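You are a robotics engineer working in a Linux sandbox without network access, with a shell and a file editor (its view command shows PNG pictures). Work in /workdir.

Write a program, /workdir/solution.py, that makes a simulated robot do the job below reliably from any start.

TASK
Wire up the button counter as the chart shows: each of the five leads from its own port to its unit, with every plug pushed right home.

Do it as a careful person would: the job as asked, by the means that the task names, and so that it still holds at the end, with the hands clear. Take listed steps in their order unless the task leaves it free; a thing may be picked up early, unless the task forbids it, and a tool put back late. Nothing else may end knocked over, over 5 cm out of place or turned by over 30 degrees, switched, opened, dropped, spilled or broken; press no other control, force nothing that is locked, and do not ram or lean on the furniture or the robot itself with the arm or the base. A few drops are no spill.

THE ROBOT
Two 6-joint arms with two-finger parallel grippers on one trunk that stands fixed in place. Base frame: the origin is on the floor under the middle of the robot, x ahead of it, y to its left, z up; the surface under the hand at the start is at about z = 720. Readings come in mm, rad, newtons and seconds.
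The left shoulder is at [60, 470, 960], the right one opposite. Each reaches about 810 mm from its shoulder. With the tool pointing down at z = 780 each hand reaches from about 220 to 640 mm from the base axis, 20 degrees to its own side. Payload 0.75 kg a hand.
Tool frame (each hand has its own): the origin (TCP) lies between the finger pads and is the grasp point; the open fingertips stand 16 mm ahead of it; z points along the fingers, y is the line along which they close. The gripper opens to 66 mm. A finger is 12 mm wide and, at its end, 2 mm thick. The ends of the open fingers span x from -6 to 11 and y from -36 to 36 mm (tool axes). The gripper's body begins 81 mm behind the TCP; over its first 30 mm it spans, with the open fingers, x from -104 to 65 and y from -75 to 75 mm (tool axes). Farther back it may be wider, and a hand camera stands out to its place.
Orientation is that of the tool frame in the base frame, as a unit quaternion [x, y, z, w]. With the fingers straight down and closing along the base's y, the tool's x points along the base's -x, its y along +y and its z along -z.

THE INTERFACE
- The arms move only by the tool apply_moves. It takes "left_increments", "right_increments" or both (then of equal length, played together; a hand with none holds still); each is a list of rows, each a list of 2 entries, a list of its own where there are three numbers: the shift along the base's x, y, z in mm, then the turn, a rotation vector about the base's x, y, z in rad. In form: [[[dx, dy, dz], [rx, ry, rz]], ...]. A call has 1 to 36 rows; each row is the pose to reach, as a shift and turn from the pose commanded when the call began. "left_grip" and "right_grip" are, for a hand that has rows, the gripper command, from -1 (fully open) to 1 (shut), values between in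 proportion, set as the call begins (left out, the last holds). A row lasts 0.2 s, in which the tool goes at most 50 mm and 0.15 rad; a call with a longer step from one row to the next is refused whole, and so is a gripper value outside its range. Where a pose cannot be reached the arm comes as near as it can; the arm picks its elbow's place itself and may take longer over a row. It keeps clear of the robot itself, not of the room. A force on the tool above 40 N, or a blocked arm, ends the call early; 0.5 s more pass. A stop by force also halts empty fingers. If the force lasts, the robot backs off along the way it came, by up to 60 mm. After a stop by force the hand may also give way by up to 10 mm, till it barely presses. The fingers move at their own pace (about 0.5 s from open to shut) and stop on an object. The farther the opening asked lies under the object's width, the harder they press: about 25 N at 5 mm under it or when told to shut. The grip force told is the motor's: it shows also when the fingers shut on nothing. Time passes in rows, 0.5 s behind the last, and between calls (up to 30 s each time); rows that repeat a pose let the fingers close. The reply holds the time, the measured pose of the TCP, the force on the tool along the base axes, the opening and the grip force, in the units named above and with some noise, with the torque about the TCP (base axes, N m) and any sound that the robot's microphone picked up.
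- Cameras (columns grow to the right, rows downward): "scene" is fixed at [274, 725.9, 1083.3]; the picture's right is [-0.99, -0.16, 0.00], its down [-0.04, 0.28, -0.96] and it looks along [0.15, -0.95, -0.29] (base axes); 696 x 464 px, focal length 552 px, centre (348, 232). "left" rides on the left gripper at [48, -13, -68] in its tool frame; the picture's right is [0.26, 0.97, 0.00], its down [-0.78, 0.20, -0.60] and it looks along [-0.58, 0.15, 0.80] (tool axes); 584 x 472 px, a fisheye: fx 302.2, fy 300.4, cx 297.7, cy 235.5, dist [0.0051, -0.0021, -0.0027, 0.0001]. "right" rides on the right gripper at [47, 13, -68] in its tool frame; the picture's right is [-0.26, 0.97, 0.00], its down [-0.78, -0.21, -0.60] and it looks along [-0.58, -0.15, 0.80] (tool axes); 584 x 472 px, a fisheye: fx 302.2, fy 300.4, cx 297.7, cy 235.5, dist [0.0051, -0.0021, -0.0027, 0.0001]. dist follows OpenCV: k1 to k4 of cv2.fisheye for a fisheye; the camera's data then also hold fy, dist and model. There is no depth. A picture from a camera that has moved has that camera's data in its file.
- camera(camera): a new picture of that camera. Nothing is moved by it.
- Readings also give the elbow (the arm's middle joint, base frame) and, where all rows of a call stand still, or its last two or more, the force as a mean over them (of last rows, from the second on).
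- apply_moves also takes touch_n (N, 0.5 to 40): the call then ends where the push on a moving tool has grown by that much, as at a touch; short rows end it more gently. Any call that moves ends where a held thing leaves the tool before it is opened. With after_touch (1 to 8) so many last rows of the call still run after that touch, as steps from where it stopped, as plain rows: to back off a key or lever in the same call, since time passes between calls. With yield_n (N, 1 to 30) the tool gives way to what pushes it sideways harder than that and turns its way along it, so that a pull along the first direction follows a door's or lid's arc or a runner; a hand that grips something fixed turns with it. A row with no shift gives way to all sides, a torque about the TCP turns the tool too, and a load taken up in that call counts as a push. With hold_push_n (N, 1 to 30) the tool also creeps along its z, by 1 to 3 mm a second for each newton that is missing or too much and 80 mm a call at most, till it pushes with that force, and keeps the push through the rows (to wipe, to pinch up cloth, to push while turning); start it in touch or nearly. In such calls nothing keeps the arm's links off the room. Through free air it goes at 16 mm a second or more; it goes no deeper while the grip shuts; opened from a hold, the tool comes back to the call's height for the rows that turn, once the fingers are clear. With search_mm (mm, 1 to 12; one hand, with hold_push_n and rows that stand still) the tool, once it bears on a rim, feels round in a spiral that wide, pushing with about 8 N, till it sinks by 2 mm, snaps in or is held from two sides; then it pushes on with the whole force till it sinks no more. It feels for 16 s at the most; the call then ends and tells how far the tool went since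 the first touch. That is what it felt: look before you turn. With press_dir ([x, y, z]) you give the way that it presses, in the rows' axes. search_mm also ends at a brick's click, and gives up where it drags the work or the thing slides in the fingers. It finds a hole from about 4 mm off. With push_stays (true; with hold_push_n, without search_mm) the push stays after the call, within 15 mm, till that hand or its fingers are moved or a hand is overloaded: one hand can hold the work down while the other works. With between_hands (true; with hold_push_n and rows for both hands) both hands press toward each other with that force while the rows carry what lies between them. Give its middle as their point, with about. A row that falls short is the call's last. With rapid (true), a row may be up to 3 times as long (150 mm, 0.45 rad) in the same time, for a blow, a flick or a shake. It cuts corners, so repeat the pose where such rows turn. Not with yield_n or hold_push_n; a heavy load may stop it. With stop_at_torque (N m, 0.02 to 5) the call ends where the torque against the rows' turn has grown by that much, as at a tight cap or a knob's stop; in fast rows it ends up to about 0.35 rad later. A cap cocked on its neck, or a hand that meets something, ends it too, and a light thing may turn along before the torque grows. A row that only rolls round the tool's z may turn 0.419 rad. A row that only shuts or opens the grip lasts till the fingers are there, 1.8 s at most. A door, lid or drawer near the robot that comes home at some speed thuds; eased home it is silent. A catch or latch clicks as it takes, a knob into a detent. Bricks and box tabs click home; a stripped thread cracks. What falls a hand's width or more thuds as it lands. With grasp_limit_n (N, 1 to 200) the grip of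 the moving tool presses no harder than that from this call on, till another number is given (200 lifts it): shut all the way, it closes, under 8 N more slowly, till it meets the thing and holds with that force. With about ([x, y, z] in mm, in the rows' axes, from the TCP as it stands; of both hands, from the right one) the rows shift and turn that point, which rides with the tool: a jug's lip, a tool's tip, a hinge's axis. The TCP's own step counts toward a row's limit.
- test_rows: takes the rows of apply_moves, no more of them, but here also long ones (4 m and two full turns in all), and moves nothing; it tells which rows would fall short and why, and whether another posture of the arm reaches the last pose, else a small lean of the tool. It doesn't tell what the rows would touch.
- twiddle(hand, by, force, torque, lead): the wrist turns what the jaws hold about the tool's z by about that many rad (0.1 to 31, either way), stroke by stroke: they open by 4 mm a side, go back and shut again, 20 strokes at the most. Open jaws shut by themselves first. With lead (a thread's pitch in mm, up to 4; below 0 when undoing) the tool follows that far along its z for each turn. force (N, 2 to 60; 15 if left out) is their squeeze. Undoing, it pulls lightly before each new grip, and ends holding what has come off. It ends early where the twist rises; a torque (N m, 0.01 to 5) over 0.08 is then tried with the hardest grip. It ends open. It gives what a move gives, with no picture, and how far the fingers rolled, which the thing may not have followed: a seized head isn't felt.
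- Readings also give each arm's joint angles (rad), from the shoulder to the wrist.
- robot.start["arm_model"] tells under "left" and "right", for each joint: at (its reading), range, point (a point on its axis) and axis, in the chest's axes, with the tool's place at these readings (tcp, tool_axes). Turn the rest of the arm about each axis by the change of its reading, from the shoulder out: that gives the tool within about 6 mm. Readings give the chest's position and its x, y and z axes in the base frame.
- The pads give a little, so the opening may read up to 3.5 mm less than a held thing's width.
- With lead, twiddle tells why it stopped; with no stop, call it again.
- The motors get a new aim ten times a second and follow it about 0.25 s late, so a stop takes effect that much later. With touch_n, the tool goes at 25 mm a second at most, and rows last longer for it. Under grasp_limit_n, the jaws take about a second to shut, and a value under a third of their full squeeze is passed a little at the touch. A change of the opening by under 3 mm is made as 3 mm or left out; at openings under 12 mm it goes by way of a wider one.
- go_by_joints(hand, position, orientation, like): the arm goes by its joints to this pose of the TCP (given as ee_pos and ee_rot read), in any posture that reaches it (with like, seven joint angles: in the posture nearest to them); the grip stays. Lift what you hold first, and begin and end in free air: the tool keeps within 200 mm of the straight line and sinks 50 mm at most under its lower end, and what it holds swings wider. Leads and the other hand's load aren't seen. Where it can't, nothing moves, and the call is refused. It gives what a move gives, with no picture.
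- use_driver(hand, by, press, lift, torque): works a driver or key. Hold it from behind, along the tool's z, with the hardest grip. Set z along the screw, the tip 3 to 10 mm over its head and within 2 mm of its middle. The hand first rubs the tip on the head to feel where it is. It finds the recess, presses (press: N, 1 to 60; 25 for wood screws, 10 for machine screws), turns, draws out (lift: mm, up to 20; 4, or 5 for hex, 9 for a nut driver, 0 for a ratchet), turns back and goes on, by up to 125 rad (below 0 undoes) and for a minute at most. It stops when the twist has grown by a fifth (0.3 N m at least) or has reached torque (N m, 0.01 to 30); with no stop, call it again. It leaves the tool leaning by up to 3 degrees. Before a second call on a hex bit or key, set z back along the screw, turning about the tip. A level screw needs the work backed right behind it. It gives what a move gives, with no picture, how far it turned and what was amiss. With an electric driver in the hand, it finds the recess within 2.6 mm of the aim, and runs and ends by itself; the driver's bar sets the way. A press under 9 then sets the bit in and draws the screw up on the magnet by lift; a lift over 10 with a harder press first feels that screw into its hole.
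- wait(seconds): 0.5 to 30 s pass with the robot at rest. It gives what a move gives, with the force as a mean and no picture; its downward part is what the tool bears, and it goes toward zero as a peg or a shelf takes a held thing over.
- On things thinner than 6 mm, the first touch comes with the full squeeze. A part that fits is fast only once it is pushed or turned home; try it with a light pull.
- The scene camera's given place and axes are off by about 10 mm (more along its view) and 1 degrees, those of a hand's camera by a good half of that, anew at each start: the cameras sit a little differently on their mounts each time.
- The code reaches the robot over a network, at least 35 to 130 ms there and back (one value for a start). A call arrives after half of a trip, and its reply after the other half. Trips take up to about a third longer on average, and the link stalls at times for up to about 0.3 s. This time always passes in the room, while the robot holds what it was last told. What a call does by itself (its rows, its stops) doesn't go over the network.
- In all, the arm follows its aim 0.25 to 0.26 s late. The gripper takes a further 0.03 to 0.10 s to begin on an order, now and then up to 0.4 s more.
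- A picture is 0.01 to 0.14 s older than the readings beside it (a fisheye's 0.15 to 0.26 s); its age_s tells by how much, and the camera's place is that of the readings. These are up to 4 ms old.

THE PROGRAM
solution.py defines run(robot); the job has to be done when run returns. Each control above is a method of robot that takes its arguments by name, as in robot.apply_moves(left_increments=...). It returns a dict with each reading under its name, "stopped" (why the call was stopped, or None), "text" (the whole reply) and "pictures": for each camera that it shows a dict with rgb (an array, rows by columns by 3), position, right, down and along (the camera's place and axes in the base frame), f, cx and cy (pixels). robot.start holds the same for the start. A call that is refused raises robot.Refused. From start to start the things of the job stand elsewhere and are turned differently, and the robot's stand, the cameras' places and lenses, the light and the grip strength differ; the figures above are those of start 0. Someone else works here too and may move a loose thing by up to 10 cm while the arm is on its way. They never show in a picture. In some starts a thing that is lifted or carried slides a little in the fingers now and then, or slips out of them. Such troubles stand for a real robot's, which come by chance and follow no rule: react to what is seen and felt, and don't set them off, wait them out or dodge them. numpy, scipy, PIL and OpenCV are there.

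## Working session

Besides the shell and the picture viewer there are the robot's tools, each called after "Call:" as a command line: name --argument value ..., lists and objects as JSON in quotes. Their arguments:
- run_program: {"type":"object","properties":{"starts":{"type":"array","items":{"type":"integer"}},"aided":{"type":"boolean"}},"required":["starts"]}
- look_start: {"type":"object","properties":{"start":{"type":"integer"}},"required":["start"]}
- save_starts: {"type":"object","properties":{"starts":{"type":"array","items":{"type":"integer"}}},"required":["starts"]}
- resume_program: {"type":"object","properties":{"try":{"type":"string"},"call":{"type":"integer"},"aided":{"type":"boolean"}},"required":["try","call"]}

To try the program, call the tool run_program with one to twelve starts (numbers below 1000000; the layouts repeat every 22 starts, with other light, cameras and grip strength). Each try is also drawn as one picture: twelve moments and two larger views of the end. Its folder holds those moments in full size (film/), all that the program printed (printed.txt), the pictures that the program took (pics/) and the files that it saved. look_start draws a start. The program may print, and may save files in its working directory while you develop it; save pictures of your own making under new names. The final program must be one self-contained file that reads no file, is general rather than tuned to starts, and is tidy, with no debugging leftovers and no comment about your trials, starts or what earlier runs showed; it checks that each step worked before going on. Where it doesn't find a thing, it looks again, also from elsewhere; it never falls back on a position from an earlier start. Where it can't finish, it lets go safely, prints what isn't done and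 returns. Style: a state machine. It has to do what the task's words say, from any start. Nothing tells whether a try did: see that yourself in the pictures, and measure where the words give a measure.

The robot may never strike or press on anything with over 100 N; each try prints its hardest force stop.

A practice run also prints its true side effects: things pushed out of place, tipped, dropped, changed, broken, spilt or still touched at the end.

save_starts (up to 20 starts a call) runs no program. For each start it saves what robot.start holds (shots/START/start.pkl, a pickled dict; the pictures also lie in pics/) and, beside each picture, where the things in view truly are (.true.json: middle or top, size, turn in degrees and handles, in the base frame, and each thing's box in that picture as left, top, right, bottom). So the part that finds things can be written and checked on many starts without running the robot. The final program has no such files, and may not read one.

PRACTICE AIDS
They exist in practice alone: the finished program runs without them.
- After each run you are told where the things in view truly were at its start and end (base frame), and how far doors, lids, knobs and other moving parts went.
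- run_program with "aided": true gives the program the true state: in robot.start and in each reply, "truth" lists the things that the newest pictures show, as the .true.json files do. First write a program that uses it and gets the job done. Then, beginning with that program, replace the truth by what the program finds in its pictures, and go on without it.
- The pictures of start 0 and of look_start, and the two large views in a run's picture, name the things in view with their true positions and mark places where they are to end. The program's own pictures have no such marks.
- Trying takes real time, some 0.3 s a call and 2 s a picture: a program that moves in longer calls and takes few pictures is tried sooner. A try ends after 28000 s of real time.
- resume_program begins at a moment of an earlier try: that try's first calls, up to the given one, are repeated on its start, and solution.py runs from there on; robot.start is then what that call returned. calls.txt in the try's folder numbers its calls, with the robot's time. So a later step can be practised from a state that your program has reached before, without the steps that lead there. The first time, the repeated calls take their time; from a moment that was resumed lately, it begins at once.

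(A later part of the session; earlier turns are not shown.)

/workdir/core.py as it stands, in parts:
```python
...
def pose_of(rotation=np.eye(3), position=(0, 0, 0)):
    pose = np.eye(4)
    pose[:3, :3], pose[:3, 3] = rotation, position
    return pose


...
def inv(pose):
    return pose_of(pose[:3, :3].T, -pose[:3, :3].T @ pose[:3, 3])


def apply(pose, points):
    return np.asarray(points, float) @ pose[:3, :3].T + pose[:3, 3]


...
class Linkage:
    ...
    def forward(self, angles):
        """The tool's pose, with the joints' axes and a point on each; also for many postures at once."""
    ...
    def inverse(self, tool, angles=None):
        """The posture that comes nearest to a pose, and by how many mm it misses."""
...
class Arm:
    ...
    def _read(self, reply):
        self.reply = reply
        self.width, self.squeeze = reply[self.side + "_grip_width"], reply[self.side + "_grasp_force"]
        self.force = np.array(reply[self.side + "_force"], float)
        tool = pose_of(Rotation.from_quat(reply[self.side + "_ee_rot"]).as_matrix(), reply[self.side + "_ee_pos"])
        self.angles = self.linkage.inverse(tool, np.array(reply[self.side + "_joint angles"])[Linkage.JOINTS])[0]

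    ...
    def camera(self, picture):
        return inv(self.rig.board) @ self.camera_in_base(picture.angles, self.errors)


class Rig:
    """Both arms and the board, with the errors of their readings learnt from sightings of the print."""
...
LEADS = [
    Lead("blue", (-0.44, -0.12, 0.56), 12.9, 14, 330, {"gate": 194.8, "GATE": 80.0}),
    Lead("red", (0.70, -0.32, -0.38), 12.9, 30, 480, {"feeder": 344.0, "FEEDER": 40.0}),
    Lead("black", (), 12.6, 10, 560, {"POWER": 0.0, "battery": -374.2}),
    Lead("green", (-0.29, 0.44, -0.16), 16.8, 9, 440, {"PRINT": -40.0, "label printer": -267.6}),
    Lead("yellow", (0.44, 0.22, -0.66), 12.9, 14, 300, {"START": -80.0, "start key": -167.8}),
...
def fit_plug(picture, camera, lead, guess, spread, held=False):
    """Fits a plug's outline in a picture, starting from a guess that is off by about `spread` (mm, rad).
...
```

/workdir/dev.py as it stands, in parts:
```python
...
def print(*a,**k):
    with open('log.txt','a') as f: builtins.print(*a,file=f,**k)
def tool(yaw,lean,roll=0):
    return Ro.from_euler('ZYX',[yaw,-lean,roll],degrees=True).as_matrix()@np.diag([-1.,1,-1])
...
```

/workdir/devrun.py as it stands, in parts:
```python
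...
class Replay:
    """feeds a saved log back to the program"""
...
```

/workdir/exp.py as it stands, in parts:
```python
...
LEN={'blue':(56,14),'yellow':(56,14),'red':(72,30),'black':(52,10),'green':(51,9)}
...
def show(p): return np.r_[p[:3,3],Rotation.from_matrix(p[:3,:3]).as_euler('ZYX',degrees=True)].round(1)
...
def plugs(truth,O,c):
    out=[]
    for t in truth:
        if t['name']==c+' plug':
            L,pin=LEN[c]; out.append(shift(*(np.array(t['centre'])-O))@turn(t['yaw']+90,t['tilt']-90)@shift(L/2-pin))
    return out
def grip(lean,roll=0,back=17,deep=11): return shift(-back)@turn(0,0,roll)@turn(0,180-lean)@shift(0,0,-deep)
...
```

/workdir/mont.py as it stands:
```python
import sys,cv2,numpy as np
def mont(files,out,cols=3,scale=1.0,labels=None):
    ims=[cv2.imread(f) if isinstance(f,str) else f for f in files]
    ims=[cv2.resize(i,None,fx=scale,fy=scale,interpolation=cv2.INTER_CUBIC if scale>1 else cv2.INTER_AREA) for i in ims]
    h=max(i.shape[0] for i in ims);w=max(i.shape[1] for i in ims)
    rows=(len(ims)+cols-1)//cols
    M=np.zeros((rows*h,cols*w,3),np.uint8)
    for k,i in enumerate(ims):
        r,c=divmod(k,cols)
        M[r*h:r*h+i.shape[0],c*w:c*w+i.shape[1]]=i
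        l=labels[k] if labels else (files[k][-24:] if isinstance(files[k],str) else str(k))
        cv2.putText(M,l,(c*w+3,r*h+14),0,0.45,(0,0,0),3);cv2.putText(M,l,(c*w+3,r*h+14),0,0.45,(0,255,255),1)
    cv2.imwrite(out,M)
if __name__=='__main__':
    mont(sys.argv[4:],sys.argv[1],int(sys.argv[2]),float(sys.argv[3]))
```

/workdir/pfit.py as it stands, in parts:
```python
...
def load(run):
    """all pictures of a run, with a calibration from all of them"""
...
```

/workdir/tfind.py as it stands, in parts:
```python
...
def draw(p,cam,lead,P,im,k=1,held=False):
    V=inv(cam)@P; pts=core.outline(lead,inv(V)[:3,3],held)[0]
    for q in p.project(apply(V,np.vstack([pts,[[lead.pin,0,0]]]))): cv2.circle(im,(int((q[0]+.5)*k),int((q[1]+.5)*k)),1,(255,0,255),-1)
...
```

View /workdir/tmp/m.png

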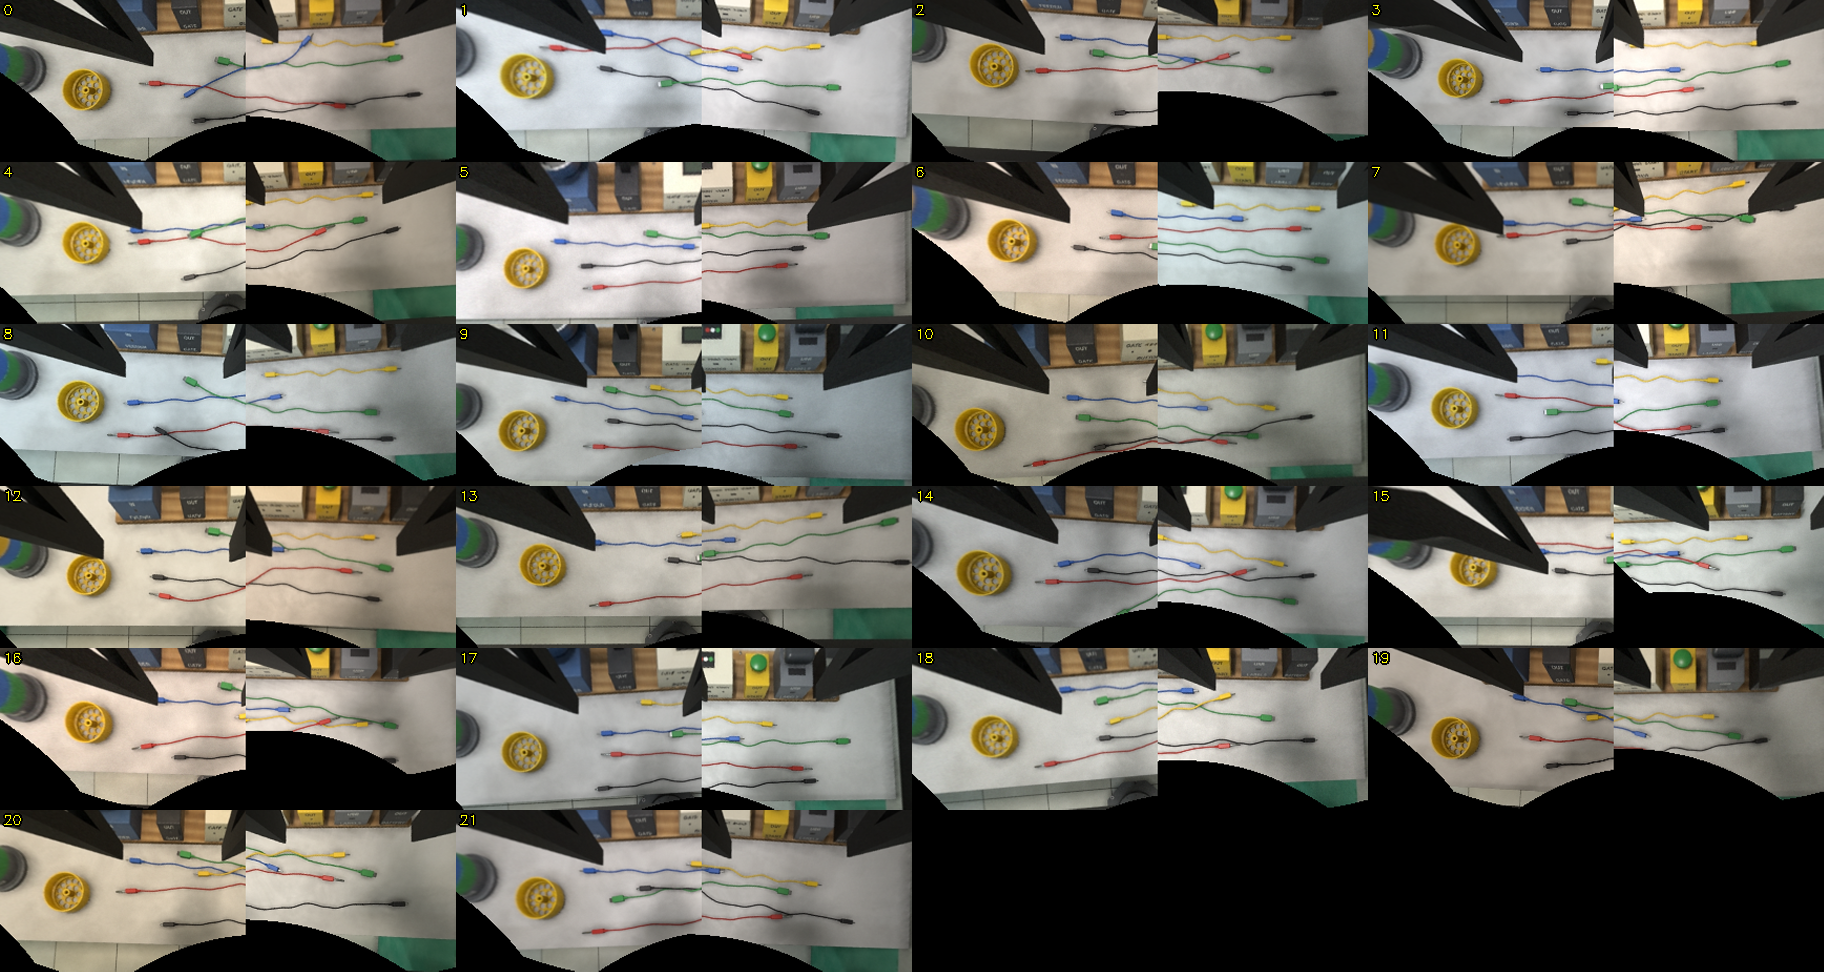

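```bash
cd /workdir && cat > thold.py <<'E'
import sys; sys.path.insert(0,'/workdir')
import pfit,core,time
from exp import *
from mont import mont
from tfind import draw
LD={l.colour:l for l in LEADS}
ims=[]
for run in sys.argv[1:]:
    rig,pics,O=pfit.load(run)
    for p in pics:
        if not 10<p.width<18: continue
        cam=p.arm.camera(p); tool=cam@inv(p.arm.seat)
        c,T=min(((c,T) for c in LEN for T in plugs(p.truth,O,c)),key=lambda x:np.linalg.norm(apply(x[1],[-16,0,0])-apply(tool,[0,0,14])))
        lead=LD[c]; G=inv(grip(24,back=16,deep=14))
        P,sh=fit_plug(p,cam,lead,tool@G,[3,1.5,3,.02,.15,.03],held=True)
        d=inv(T)@P
        print(p.n,c,'share %.2f'%sh,'err',show(d),'tip',apply(d,[lead.pin,0,0])-[lead.pin,0,0],'inhand',show(inv(tool@G)@P),'x %.0f z %.0f'%(T[0,3],T[2,3]))
        im=cv2.resize(np.clip(p.rgb*(1.8 if c=='black' else 1.1),0,255).astype(np.uint8)[...,::-1],None,fx=2,fy=2,interpolation=cv2.INTER_CUBIC); draw(p,cam,lead,P,im,2,True); ims.append(im[240:560,480:720].copy())
mont(ims[:24],'tmp/m.png',8,1)
E
python3 thold.py 015_start17 010_start3
```

```text
37 yellow share 0.78 err [-1.1 -0.5 -0.  -0.6  0.7  0.3] tip [-1.09 -0.64 -0.22] inhand [-1.2 -0.9 -1.7 -0.6  0.5 -0. ] x -75 z -40
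39 yellow share 0.83 err [ 0.5 -1.3 -0.1 -1.4 -2.1 -1.1] tip [ 0.47 -1.61  0.36] inhand [ 0.7 -1.8 -2.7 -1.4 -0.8 -1. ] x -76 z 18
42 yellow share 0.83 err [ 0.5 -0.3 -0.7 -0.9 -1.  -0.4] tip [ 0.53 -0.48 -0.45] inhand [ 0.7 -1.7 -2.5 -1.2 -1.3 -0.6] x -33 z -0
106 yellow share 0.76 err [-0.3  0.5 -0.  -0.4  0.1  0.6] tip [-0.34  0.38 -0.06] inhand [-0.8 -0.8 -1.6 -0.4 -0.3  0.4] x -13 z -0
113 yellow share 0.80 err [-0.3  0.3 -0.1 -0.3  0.5  1.1] tip [-0.27  0.18 -0.23] inhand [-0.9 -0.8 -1.8 -0.3  0.3  0.4] x 0 z 0
128 green share 0.65 err [-1.2  0.2  0.2 -0.4  0.7  1.5] tip [-1.23  0.14  0.11] inhand [-2.4 -0.5 -0.9 -0.1  1.   1.2] x -124 z -40
130 green share 0.80 err [ 0.1 -0.6 -0.7 -0.6  0.8  0.1] tip [ 0.08 -0.69 -0.78] inhand [-1.2 -1.  -1.7 -0.4  0.6 -0.3] x -123 z 20
133 green share 0.89 err [ 0.7 -0.2 -0.6 -0.2 -0.  -0.2] tip [ 0.66 -0.18 -0.58] inhand [-0.7 -1.5 -2.1 -1.1  0.3 -0.6] x -29 z -0
197 green share 0.87 err [ 0.9 -0.3 -3.4  0.3  6.7  0.6] tip [ 0.87 -0.3  -4.48] inhand [ 0.  -1.4 -3.4 -0.4  3.1  0.5] x -8 z 1
206 green share 0.72 err [ 1.3 -1.2 -5.  -0.3 11.4  0.7] tip [ 1.16 -1.26 -6.77] inhand [-1.3 -1.4 -4.   0.   4.6  0. ] x -9 z 1
221 red share 0.67 err [ 0.5 -0.3 -0.4 -0.3  0.   1.1] tip [ 0.53 -0.44 -0.4 ] inhand [ 0.4 -1.4 -1.8 -1.3  0.2  1.1] x -209 z -40
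223 red share 0.78 err [ 0.2 -0.2 -0.3 -0.   1.   0.3] tip [ 0.21 -0.22 -0.79] inhand [ 0.6 -1.5 -1.8 -0.9 -0.3 -0. ] x -207 z 20
226 red share 0.78 err [ 1.1 -1.1 -0.9 -0.5 -0.9 -0.9] tip [ 1.07 -1.39 -0.39] inhand [ 1.  -1.9 -2.  -1.7 -0.5 -0.8] x -51 z 0
290 red share 0.83 err [ 2.  -1.2 -1.4 -0.8 -2.9 -0.1] tip [ 1.93 -1.64  0.09] inhand [ 1.7 -1.9 -2.2 -1.1 -1.7 -0.1] x -27 z 0
299 red share 0.74 err [ 2.2 -1.3 -1.3  0.5 -2.1  0.3] tip [ 2.18 -1.03 -0.26] inhand [ 2.4 -1.8 -3.   0.  -2.2  0.1] x 0 z 1
314 black share 0.28 err [ 3.9 -0.4 -2.2  0.8  3.4  0.6] tip [ 3.92 -0.22 -2.75] inhand [ 4.2 -1.5 -3.7  1.3  3.4  0.2] x -241 z -40
316 black share 0.28 err [ 3.2 -0.1 -2.   0.9  3.   0.1] tip [ 3.17  0.1  -2.47] inhand [ 4.1 -1.5 -3.7  1.2  3.4  0.2] x -243 z -38
319 black share 0.39 err [ -0.4   0.8   4.5   2.  -12.2   1. ] tip [-0.66  1.17  6.59] inhand [ -0.1  -0.3   3.9   1.7 -12.    0.3] x -28 z 0
383 black share 0.39 err [ 1.4 -0.3 -2.5 -1.7  6.1  0.6] tip [ 1.37 -0.63 -3.56] inhand [ 1.  -2.1 -1.8 -1.5  0.8  0.6] x -9 z 2
389 black share 0.24 err [  3.1   1.    3.4   3.5 -20.9  -0.5] tip [2.38 1.53 6.97] inhand [  3.   -1.2   2.5   3.4 -20.2  -1.4] x 0 z 0
40 yellow share 0.74 err [-0.7  0.1 -0.1 -1.1  0.8 -0.2] tip [-0.75 -0.21 -0.25] inhand [-0.8  0.7 -2.1  0.  -1.   0.1] x -52 z -40
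46 yellow share 0.76 err [-0.3 -0.7 -2.7 -1.5  6.3 -1. ] tip [-0.34 -1.09 -4.23] inhand [-0.5 -0.1 -4.1 -1.6  3.  -1.2] x -42 z -3
50 yellow share 0.52 err [  0.7   0.1   5.9   0.1 -11.   -3.4] tip [0.44 0.07 8.57] inhand [  0.    0.6   5.    0.9 -16.2  -3.6] x -20 z -1
52 yellow share 0.39 err [ 3.3  0.1  2.  -0.8 -9.1 -2.8] tip [ 3.12 -0.08  4.18] inhand [ 0.4  0.2  1.1 -0.7 -9.7 -1.4] x -9 z -5
73 yellow share 0.74 err [-1.9 -0.3  0.3 -0.6  2.2 -1.2] tip [-1.89 -0.44 -0.26] inhand [-1.5  0.7 -1.  -0.8 -0.3 -1.3] x -26 z -40
76 yellow share 0.83 err [ 0.6 -0.3 -1.  -0.3 -0.7 -1.5] tip [ 0.64 -0.41 -0.78] inhand [ 0.4  0.3 -1.8 -0.5 -2.9 -1.3] x -38 z -6
80 yellow share 0.87 err [ 1.7 -1.  -0.9 -0.3 -1.7 -1.9] tip [ 1.65 -1.02 -0.51] inhand [ 1.1  0.1 -2.1 -0.4 -3.9 -1.5] x -21 z -2
82 yellow share 0.93 err [ 0.4  0.7  0.5  0.1 -6.9 -4.8] tip [0.32 0.71 2.2 ] inhand [-0.5  0.3  0.3 -0.5 -9.2 -2.3] x -14 z -6
102 green share 0.74 err [-1.2  0.5 -0.3 -0.4  1.4  0.1] tip [-1.25  0.46 -0.48] inhand [-2.1  0.8 -1.7 -0.3 -0.5  0.3] x -109 z -40
108 green share 0.83 err [-0.7  1.  -0.7  0.1  1.7 -0.5] tip [-0.69  1.   -1.01] inhand [-1.2  0.7 -1.9 -0.2 -1.7 -0.4] x -36 z -7
115 green share 0.91 err [-0.2  0.7 -2.1  0.   3.  -0.3] tip [-0.2   0.74 -2.59] inhand [-0.8  0.6 -2.  -0.2 -2.3 -0.6] x -15 z 0
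117 green share 0.89 err [-0.2  0.9  1.5  0.3 -7.6 -1. ] tip [-0.29  0.9   2.67] inhand [-4.   1.1  0.7  0.8 -9.6 -0.7] x -9 z 0
135 black share 0.35 err [ 4.  -1.  -2.9  0.4 -3.2 -0.9] tip [ 3.98 -0.9  -2.34] inhand [ 6.3 -0.  -3.9  1.3 -5.3 -0.7] x -221 z -40
141 black share 0.39 err [-1.2 -0.3 -1.3 -1.6  3.8 -1. ] tip [-1.27 -0.57 -1.99] inhand [ 0.7  0.  -2.2 -1.8  1.9 -1.1] x -33 z -4
147 black share 0.30 err [ -2.8   1.7   9.4   1.9 -19.2  -1.3] tip [-3.31  2.04 12.72] inhand [ -1.6   1.5   8.2   1.7 -21.   -1.5] x -17 z -2
149 black share 0.43 err [-0.1  0.2 -2.8 -1.   4.6 -2.9] tip [-0.11  0.04 -3.63] inhand [ 1.6  0.3 -2.1 -1.3 -1.1 -2.9] x 0 z 0
170 red share 0.87 err [-1.1  0.5 -0.1  0.2  1.3 -3. ] tip [-1.13  0.6  -0.77] inhand [-1.   0.5 -1.4 -0.5 -0.2 -2.5] x -179 z -40
176 red share 0.70 err [ 0.1 -0.6 -2.7 -0.3 14.5 -1.2] tip [ -0.89  -0.75 -10.21] inhand [ 3.4  0.3 -1.  -1.   5.5 -0.7] x -53 z -5
182 red share 0.70 err [-0.3 -0.1 -4.3 -1.1 28.  -2.6] tip [ -3.85  -0.62 -18.41] inhand [ 4.  -0.1 -1.3 -1.3  5.1 -1.8] x -36 z -0
184 red share 0.87 err [-1.1  0.7 -2.2 -1.2 25.7 -3.3] tip [ -4.07   0.12 -15.2 ] inhand [ 1.8  0.4  1.  -1.5  2.  -1. ] x -24 z 8
```

View /workdir/tmp/m.png

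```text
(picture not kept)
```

```bash
cd /workdir && sed -i "s/turn(t\['yaw'\]+90,t\['tilt'\]-90)/turn(t['yaw']+90,90-t['tilt'])/" exp.py && python3 thold.py 015_start17 010_start3 | grep -E "^(197|206|383|176|182|184|82|117|115|80) " | cut -c1-170
cat > tlag.py <<'E'
from exp import *
import importlib.util
R=Replay('015_start17'); L=R.L
class F: pass
f=F(); f.start=L[0][2]; rig=Rig(f); a=rig.arms[0]
cmd=a.linkage.tool.copy(); E=[]; ok=True
for n,(name,k,rep) in enumerate(L):
    if name!='apply_moves' or 'right_increments' not in k: continue
    a._read(rep); d,r=k['right_increments'][-1]
    cmd=pose_of(Rotation.from_rotvec(r).as_matrix()@cmd[:3,:3],cmd[:3,3]+d)
    if rep['stopped']: cmd=a.linkage.forward(a.angles)[0]
    qc=a.linkage.inverse(cmd,a.angles)[0]; T,ax,pt=a.linkage.forward(a.angles)
    tau=-(np.cross(ax,T[:3,3]-pt)@a.force/1000+ax@np.array(rep['right_torque']))
    E.append(np.r_[n,(qc-a.angles)*1000,tau/K*1000])
E=np.array(E); D=E[:,1:7]-E[:,7:]
for lo,hi in [(0,40),(40,110),(110,200),(206,296),(299,400)]:
    m=(E[:,0]>lo)&(E[:,0]<hi); print(lo,hi,D[m].mean(0),D[m].std(0))
print(E[(E[:,0]>196)&(E[:,0]<212)].round(1))
E
python3 tlag.py
```

```text
197 green share 0.87 err [ 1.2 -0.3 -1.   0.3 -1.3  0.6] tip [ 1.23 -0.3  -0.77] inhand [ 0.  -1.4 -3.4 -0.4  3.1  0.5] x -8 z -2
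206 green share 0.72 err [ 2.  -1.2 -0.5 -0.3 -2.6  0.7] tip [ 2.   -1.26 -0.12] inhand [-1.3 -1.4 -4.   0.   4.6  0. ] x -9 z -4
383 black share 0.39 err [ 1.6 -0.3  0.6 -1.7 -3.9  0.9] tip [ 1.57 -0.63  1.25] inhand [ 1.  -2.1 -1.8 -1.5  0.8  0.6] x -9 z -1
80 yellow share 0.87 err [ 1.7 -1.  -0.9 -0.3 -1.7 -1.9] tip [ 1.65 -1.02 -0.51] inhand [ 1.1  0.1 -2.1 -0.4 -3.9 -1.5] x -21 z -2
82 yellow share 0.93 err [ 0.4  0.7 -1.   0.1 -0.9 -4.8] tip [ 0.39  0.71 -0.77] inhand [-0.5  0.3  0.3 -0.5 -9.2 -2.3] x -14 z -5
115 green share 0.91 err [-0.1  0.7 -1.   0.  -1.  -0.3] tip [-0.08  0.74 -0.82] inhand [-0.8  0.6 -2.  -0.2 -2.3 -0.6] x -15 z -1
117 green share 0.89 err [-0.2  0.9 -0.8  0.3  0.4 -0.9] tip [-0.16  0.9  -0.87] inhand [-4.   1.1  0.7  0.8 -9.6 -0.7] x -9 z 3
176 red share 0.70 err [ 0.5 -0.6 -1.1 -0.3  0.5 -1.1] tip [ 0.53 -0.75 -1.41] inhand [ 3.4  0.3 -1.  -1.   5.5 -0.7] x -53 z -6
182 red share 0.70 err [ 1.  -0.1 -1.2 -0.9  0.  -2.1] tip [ 1.03 -0.62 -1.16] inhand [ 4.  -0.1 -1.3 -1.3  5.1 -1.8] x -36 z -3
184 red share 0.87 err [-0.6  0.7 -0.  -1.1  1.7 -2.8] tip [-0.65  0.12 -0.9 ] inhand [ 1.8  0.4  1.  -1.5  2.  -1. ] x -24 z 5
0 40 [ -1.08   5.47 -14.2    8.41  -2.85  -1.9 ] [ 8.55  8.8   8.31 15.07 13.89 13.32]
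40 110 [  0.1    8.76 -30.4   11.08  20.17  -8.65] [ 7.   12.35  3.7   6.72 12.63  6.73]
110 200 [ -1.46   9.29 -30.5   10.41  20.77  -7.73] [ 7.92 13.26  7.44  7.51 17.74  7.96]
206 296 [-1.15 -3.92 10.95  0.38 -4.66  3.04] [ 9.59 16.4   6.56  6.33 22.24  7.97]
299 400 [  -4.86 -118.57  -37.98  150.09  176.05 -168.44] [ 8.69 53.09 21.41 81.08 80.94 82.51]
[[ 198.   -16.3   16.   -44.     2.9   18.6   -9.1  -21.5    0.5  -11.8  -10.2  -17.7    0. ]
 [ 199.   -30.1    3.5  -36.8   -9.    16.3   -0.7  -38.3    1.2   -4.8  -12.5   -5.1    0.9]
 [ 200.   -50.8    0.5  -41.7  -13.4   12.7   -4.8  -55.5  -10.   -13.   -22.9   -8.7    0.4]
 [ 201.   -71.1   -3.1  -44.8  -20.2    6.2   -2.2  -68.5  -10.   -18.1  -26.7  -16.5    1.9]
 [ 202.   -90.5   -6.6  -48.   -31.2    1.     3.8 -100.6  -12.9  -23.9  -38.4  -21.4    2.6]
 [ 203.  -110.3   -8.5  -54.6  -39.3   -0.9    2.7 -120.6  -15.8  -28.4  -44.5  -23.9    4.6]
 [ 204.     0.     0.     0.     0.     0.     0.    -5.3   -2.    -2.5   -2.2   -2.5    0.2]
 [ 205.     0.     0.     0.     0.     0.     0.    -3.7   -0.7   -1.5   -1.8   -2.1   -0.8]
 [ 207.    -3.4    9.5   -6.     0.9   -1.8   -7.2   -4.5   -0.6   -7.3   -4.4  -11.1   -0.9]
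 [ 208.    -3.2    9.3   -5.7    0.8   -2.    -6.9   -0.8    0.8    4.8    2.     6.8    0.1]
 [ 209.     7.7  -21.    14.9   -6.5   -5.4    8.8    3.     1.     8.     4.6   12.8    0.4]
 [ 211.     7.6  -20.9   21.    -6.7   -7.2   12.4   -2.7   -1.4    8.4    2.2   15.8    0.5]]
```

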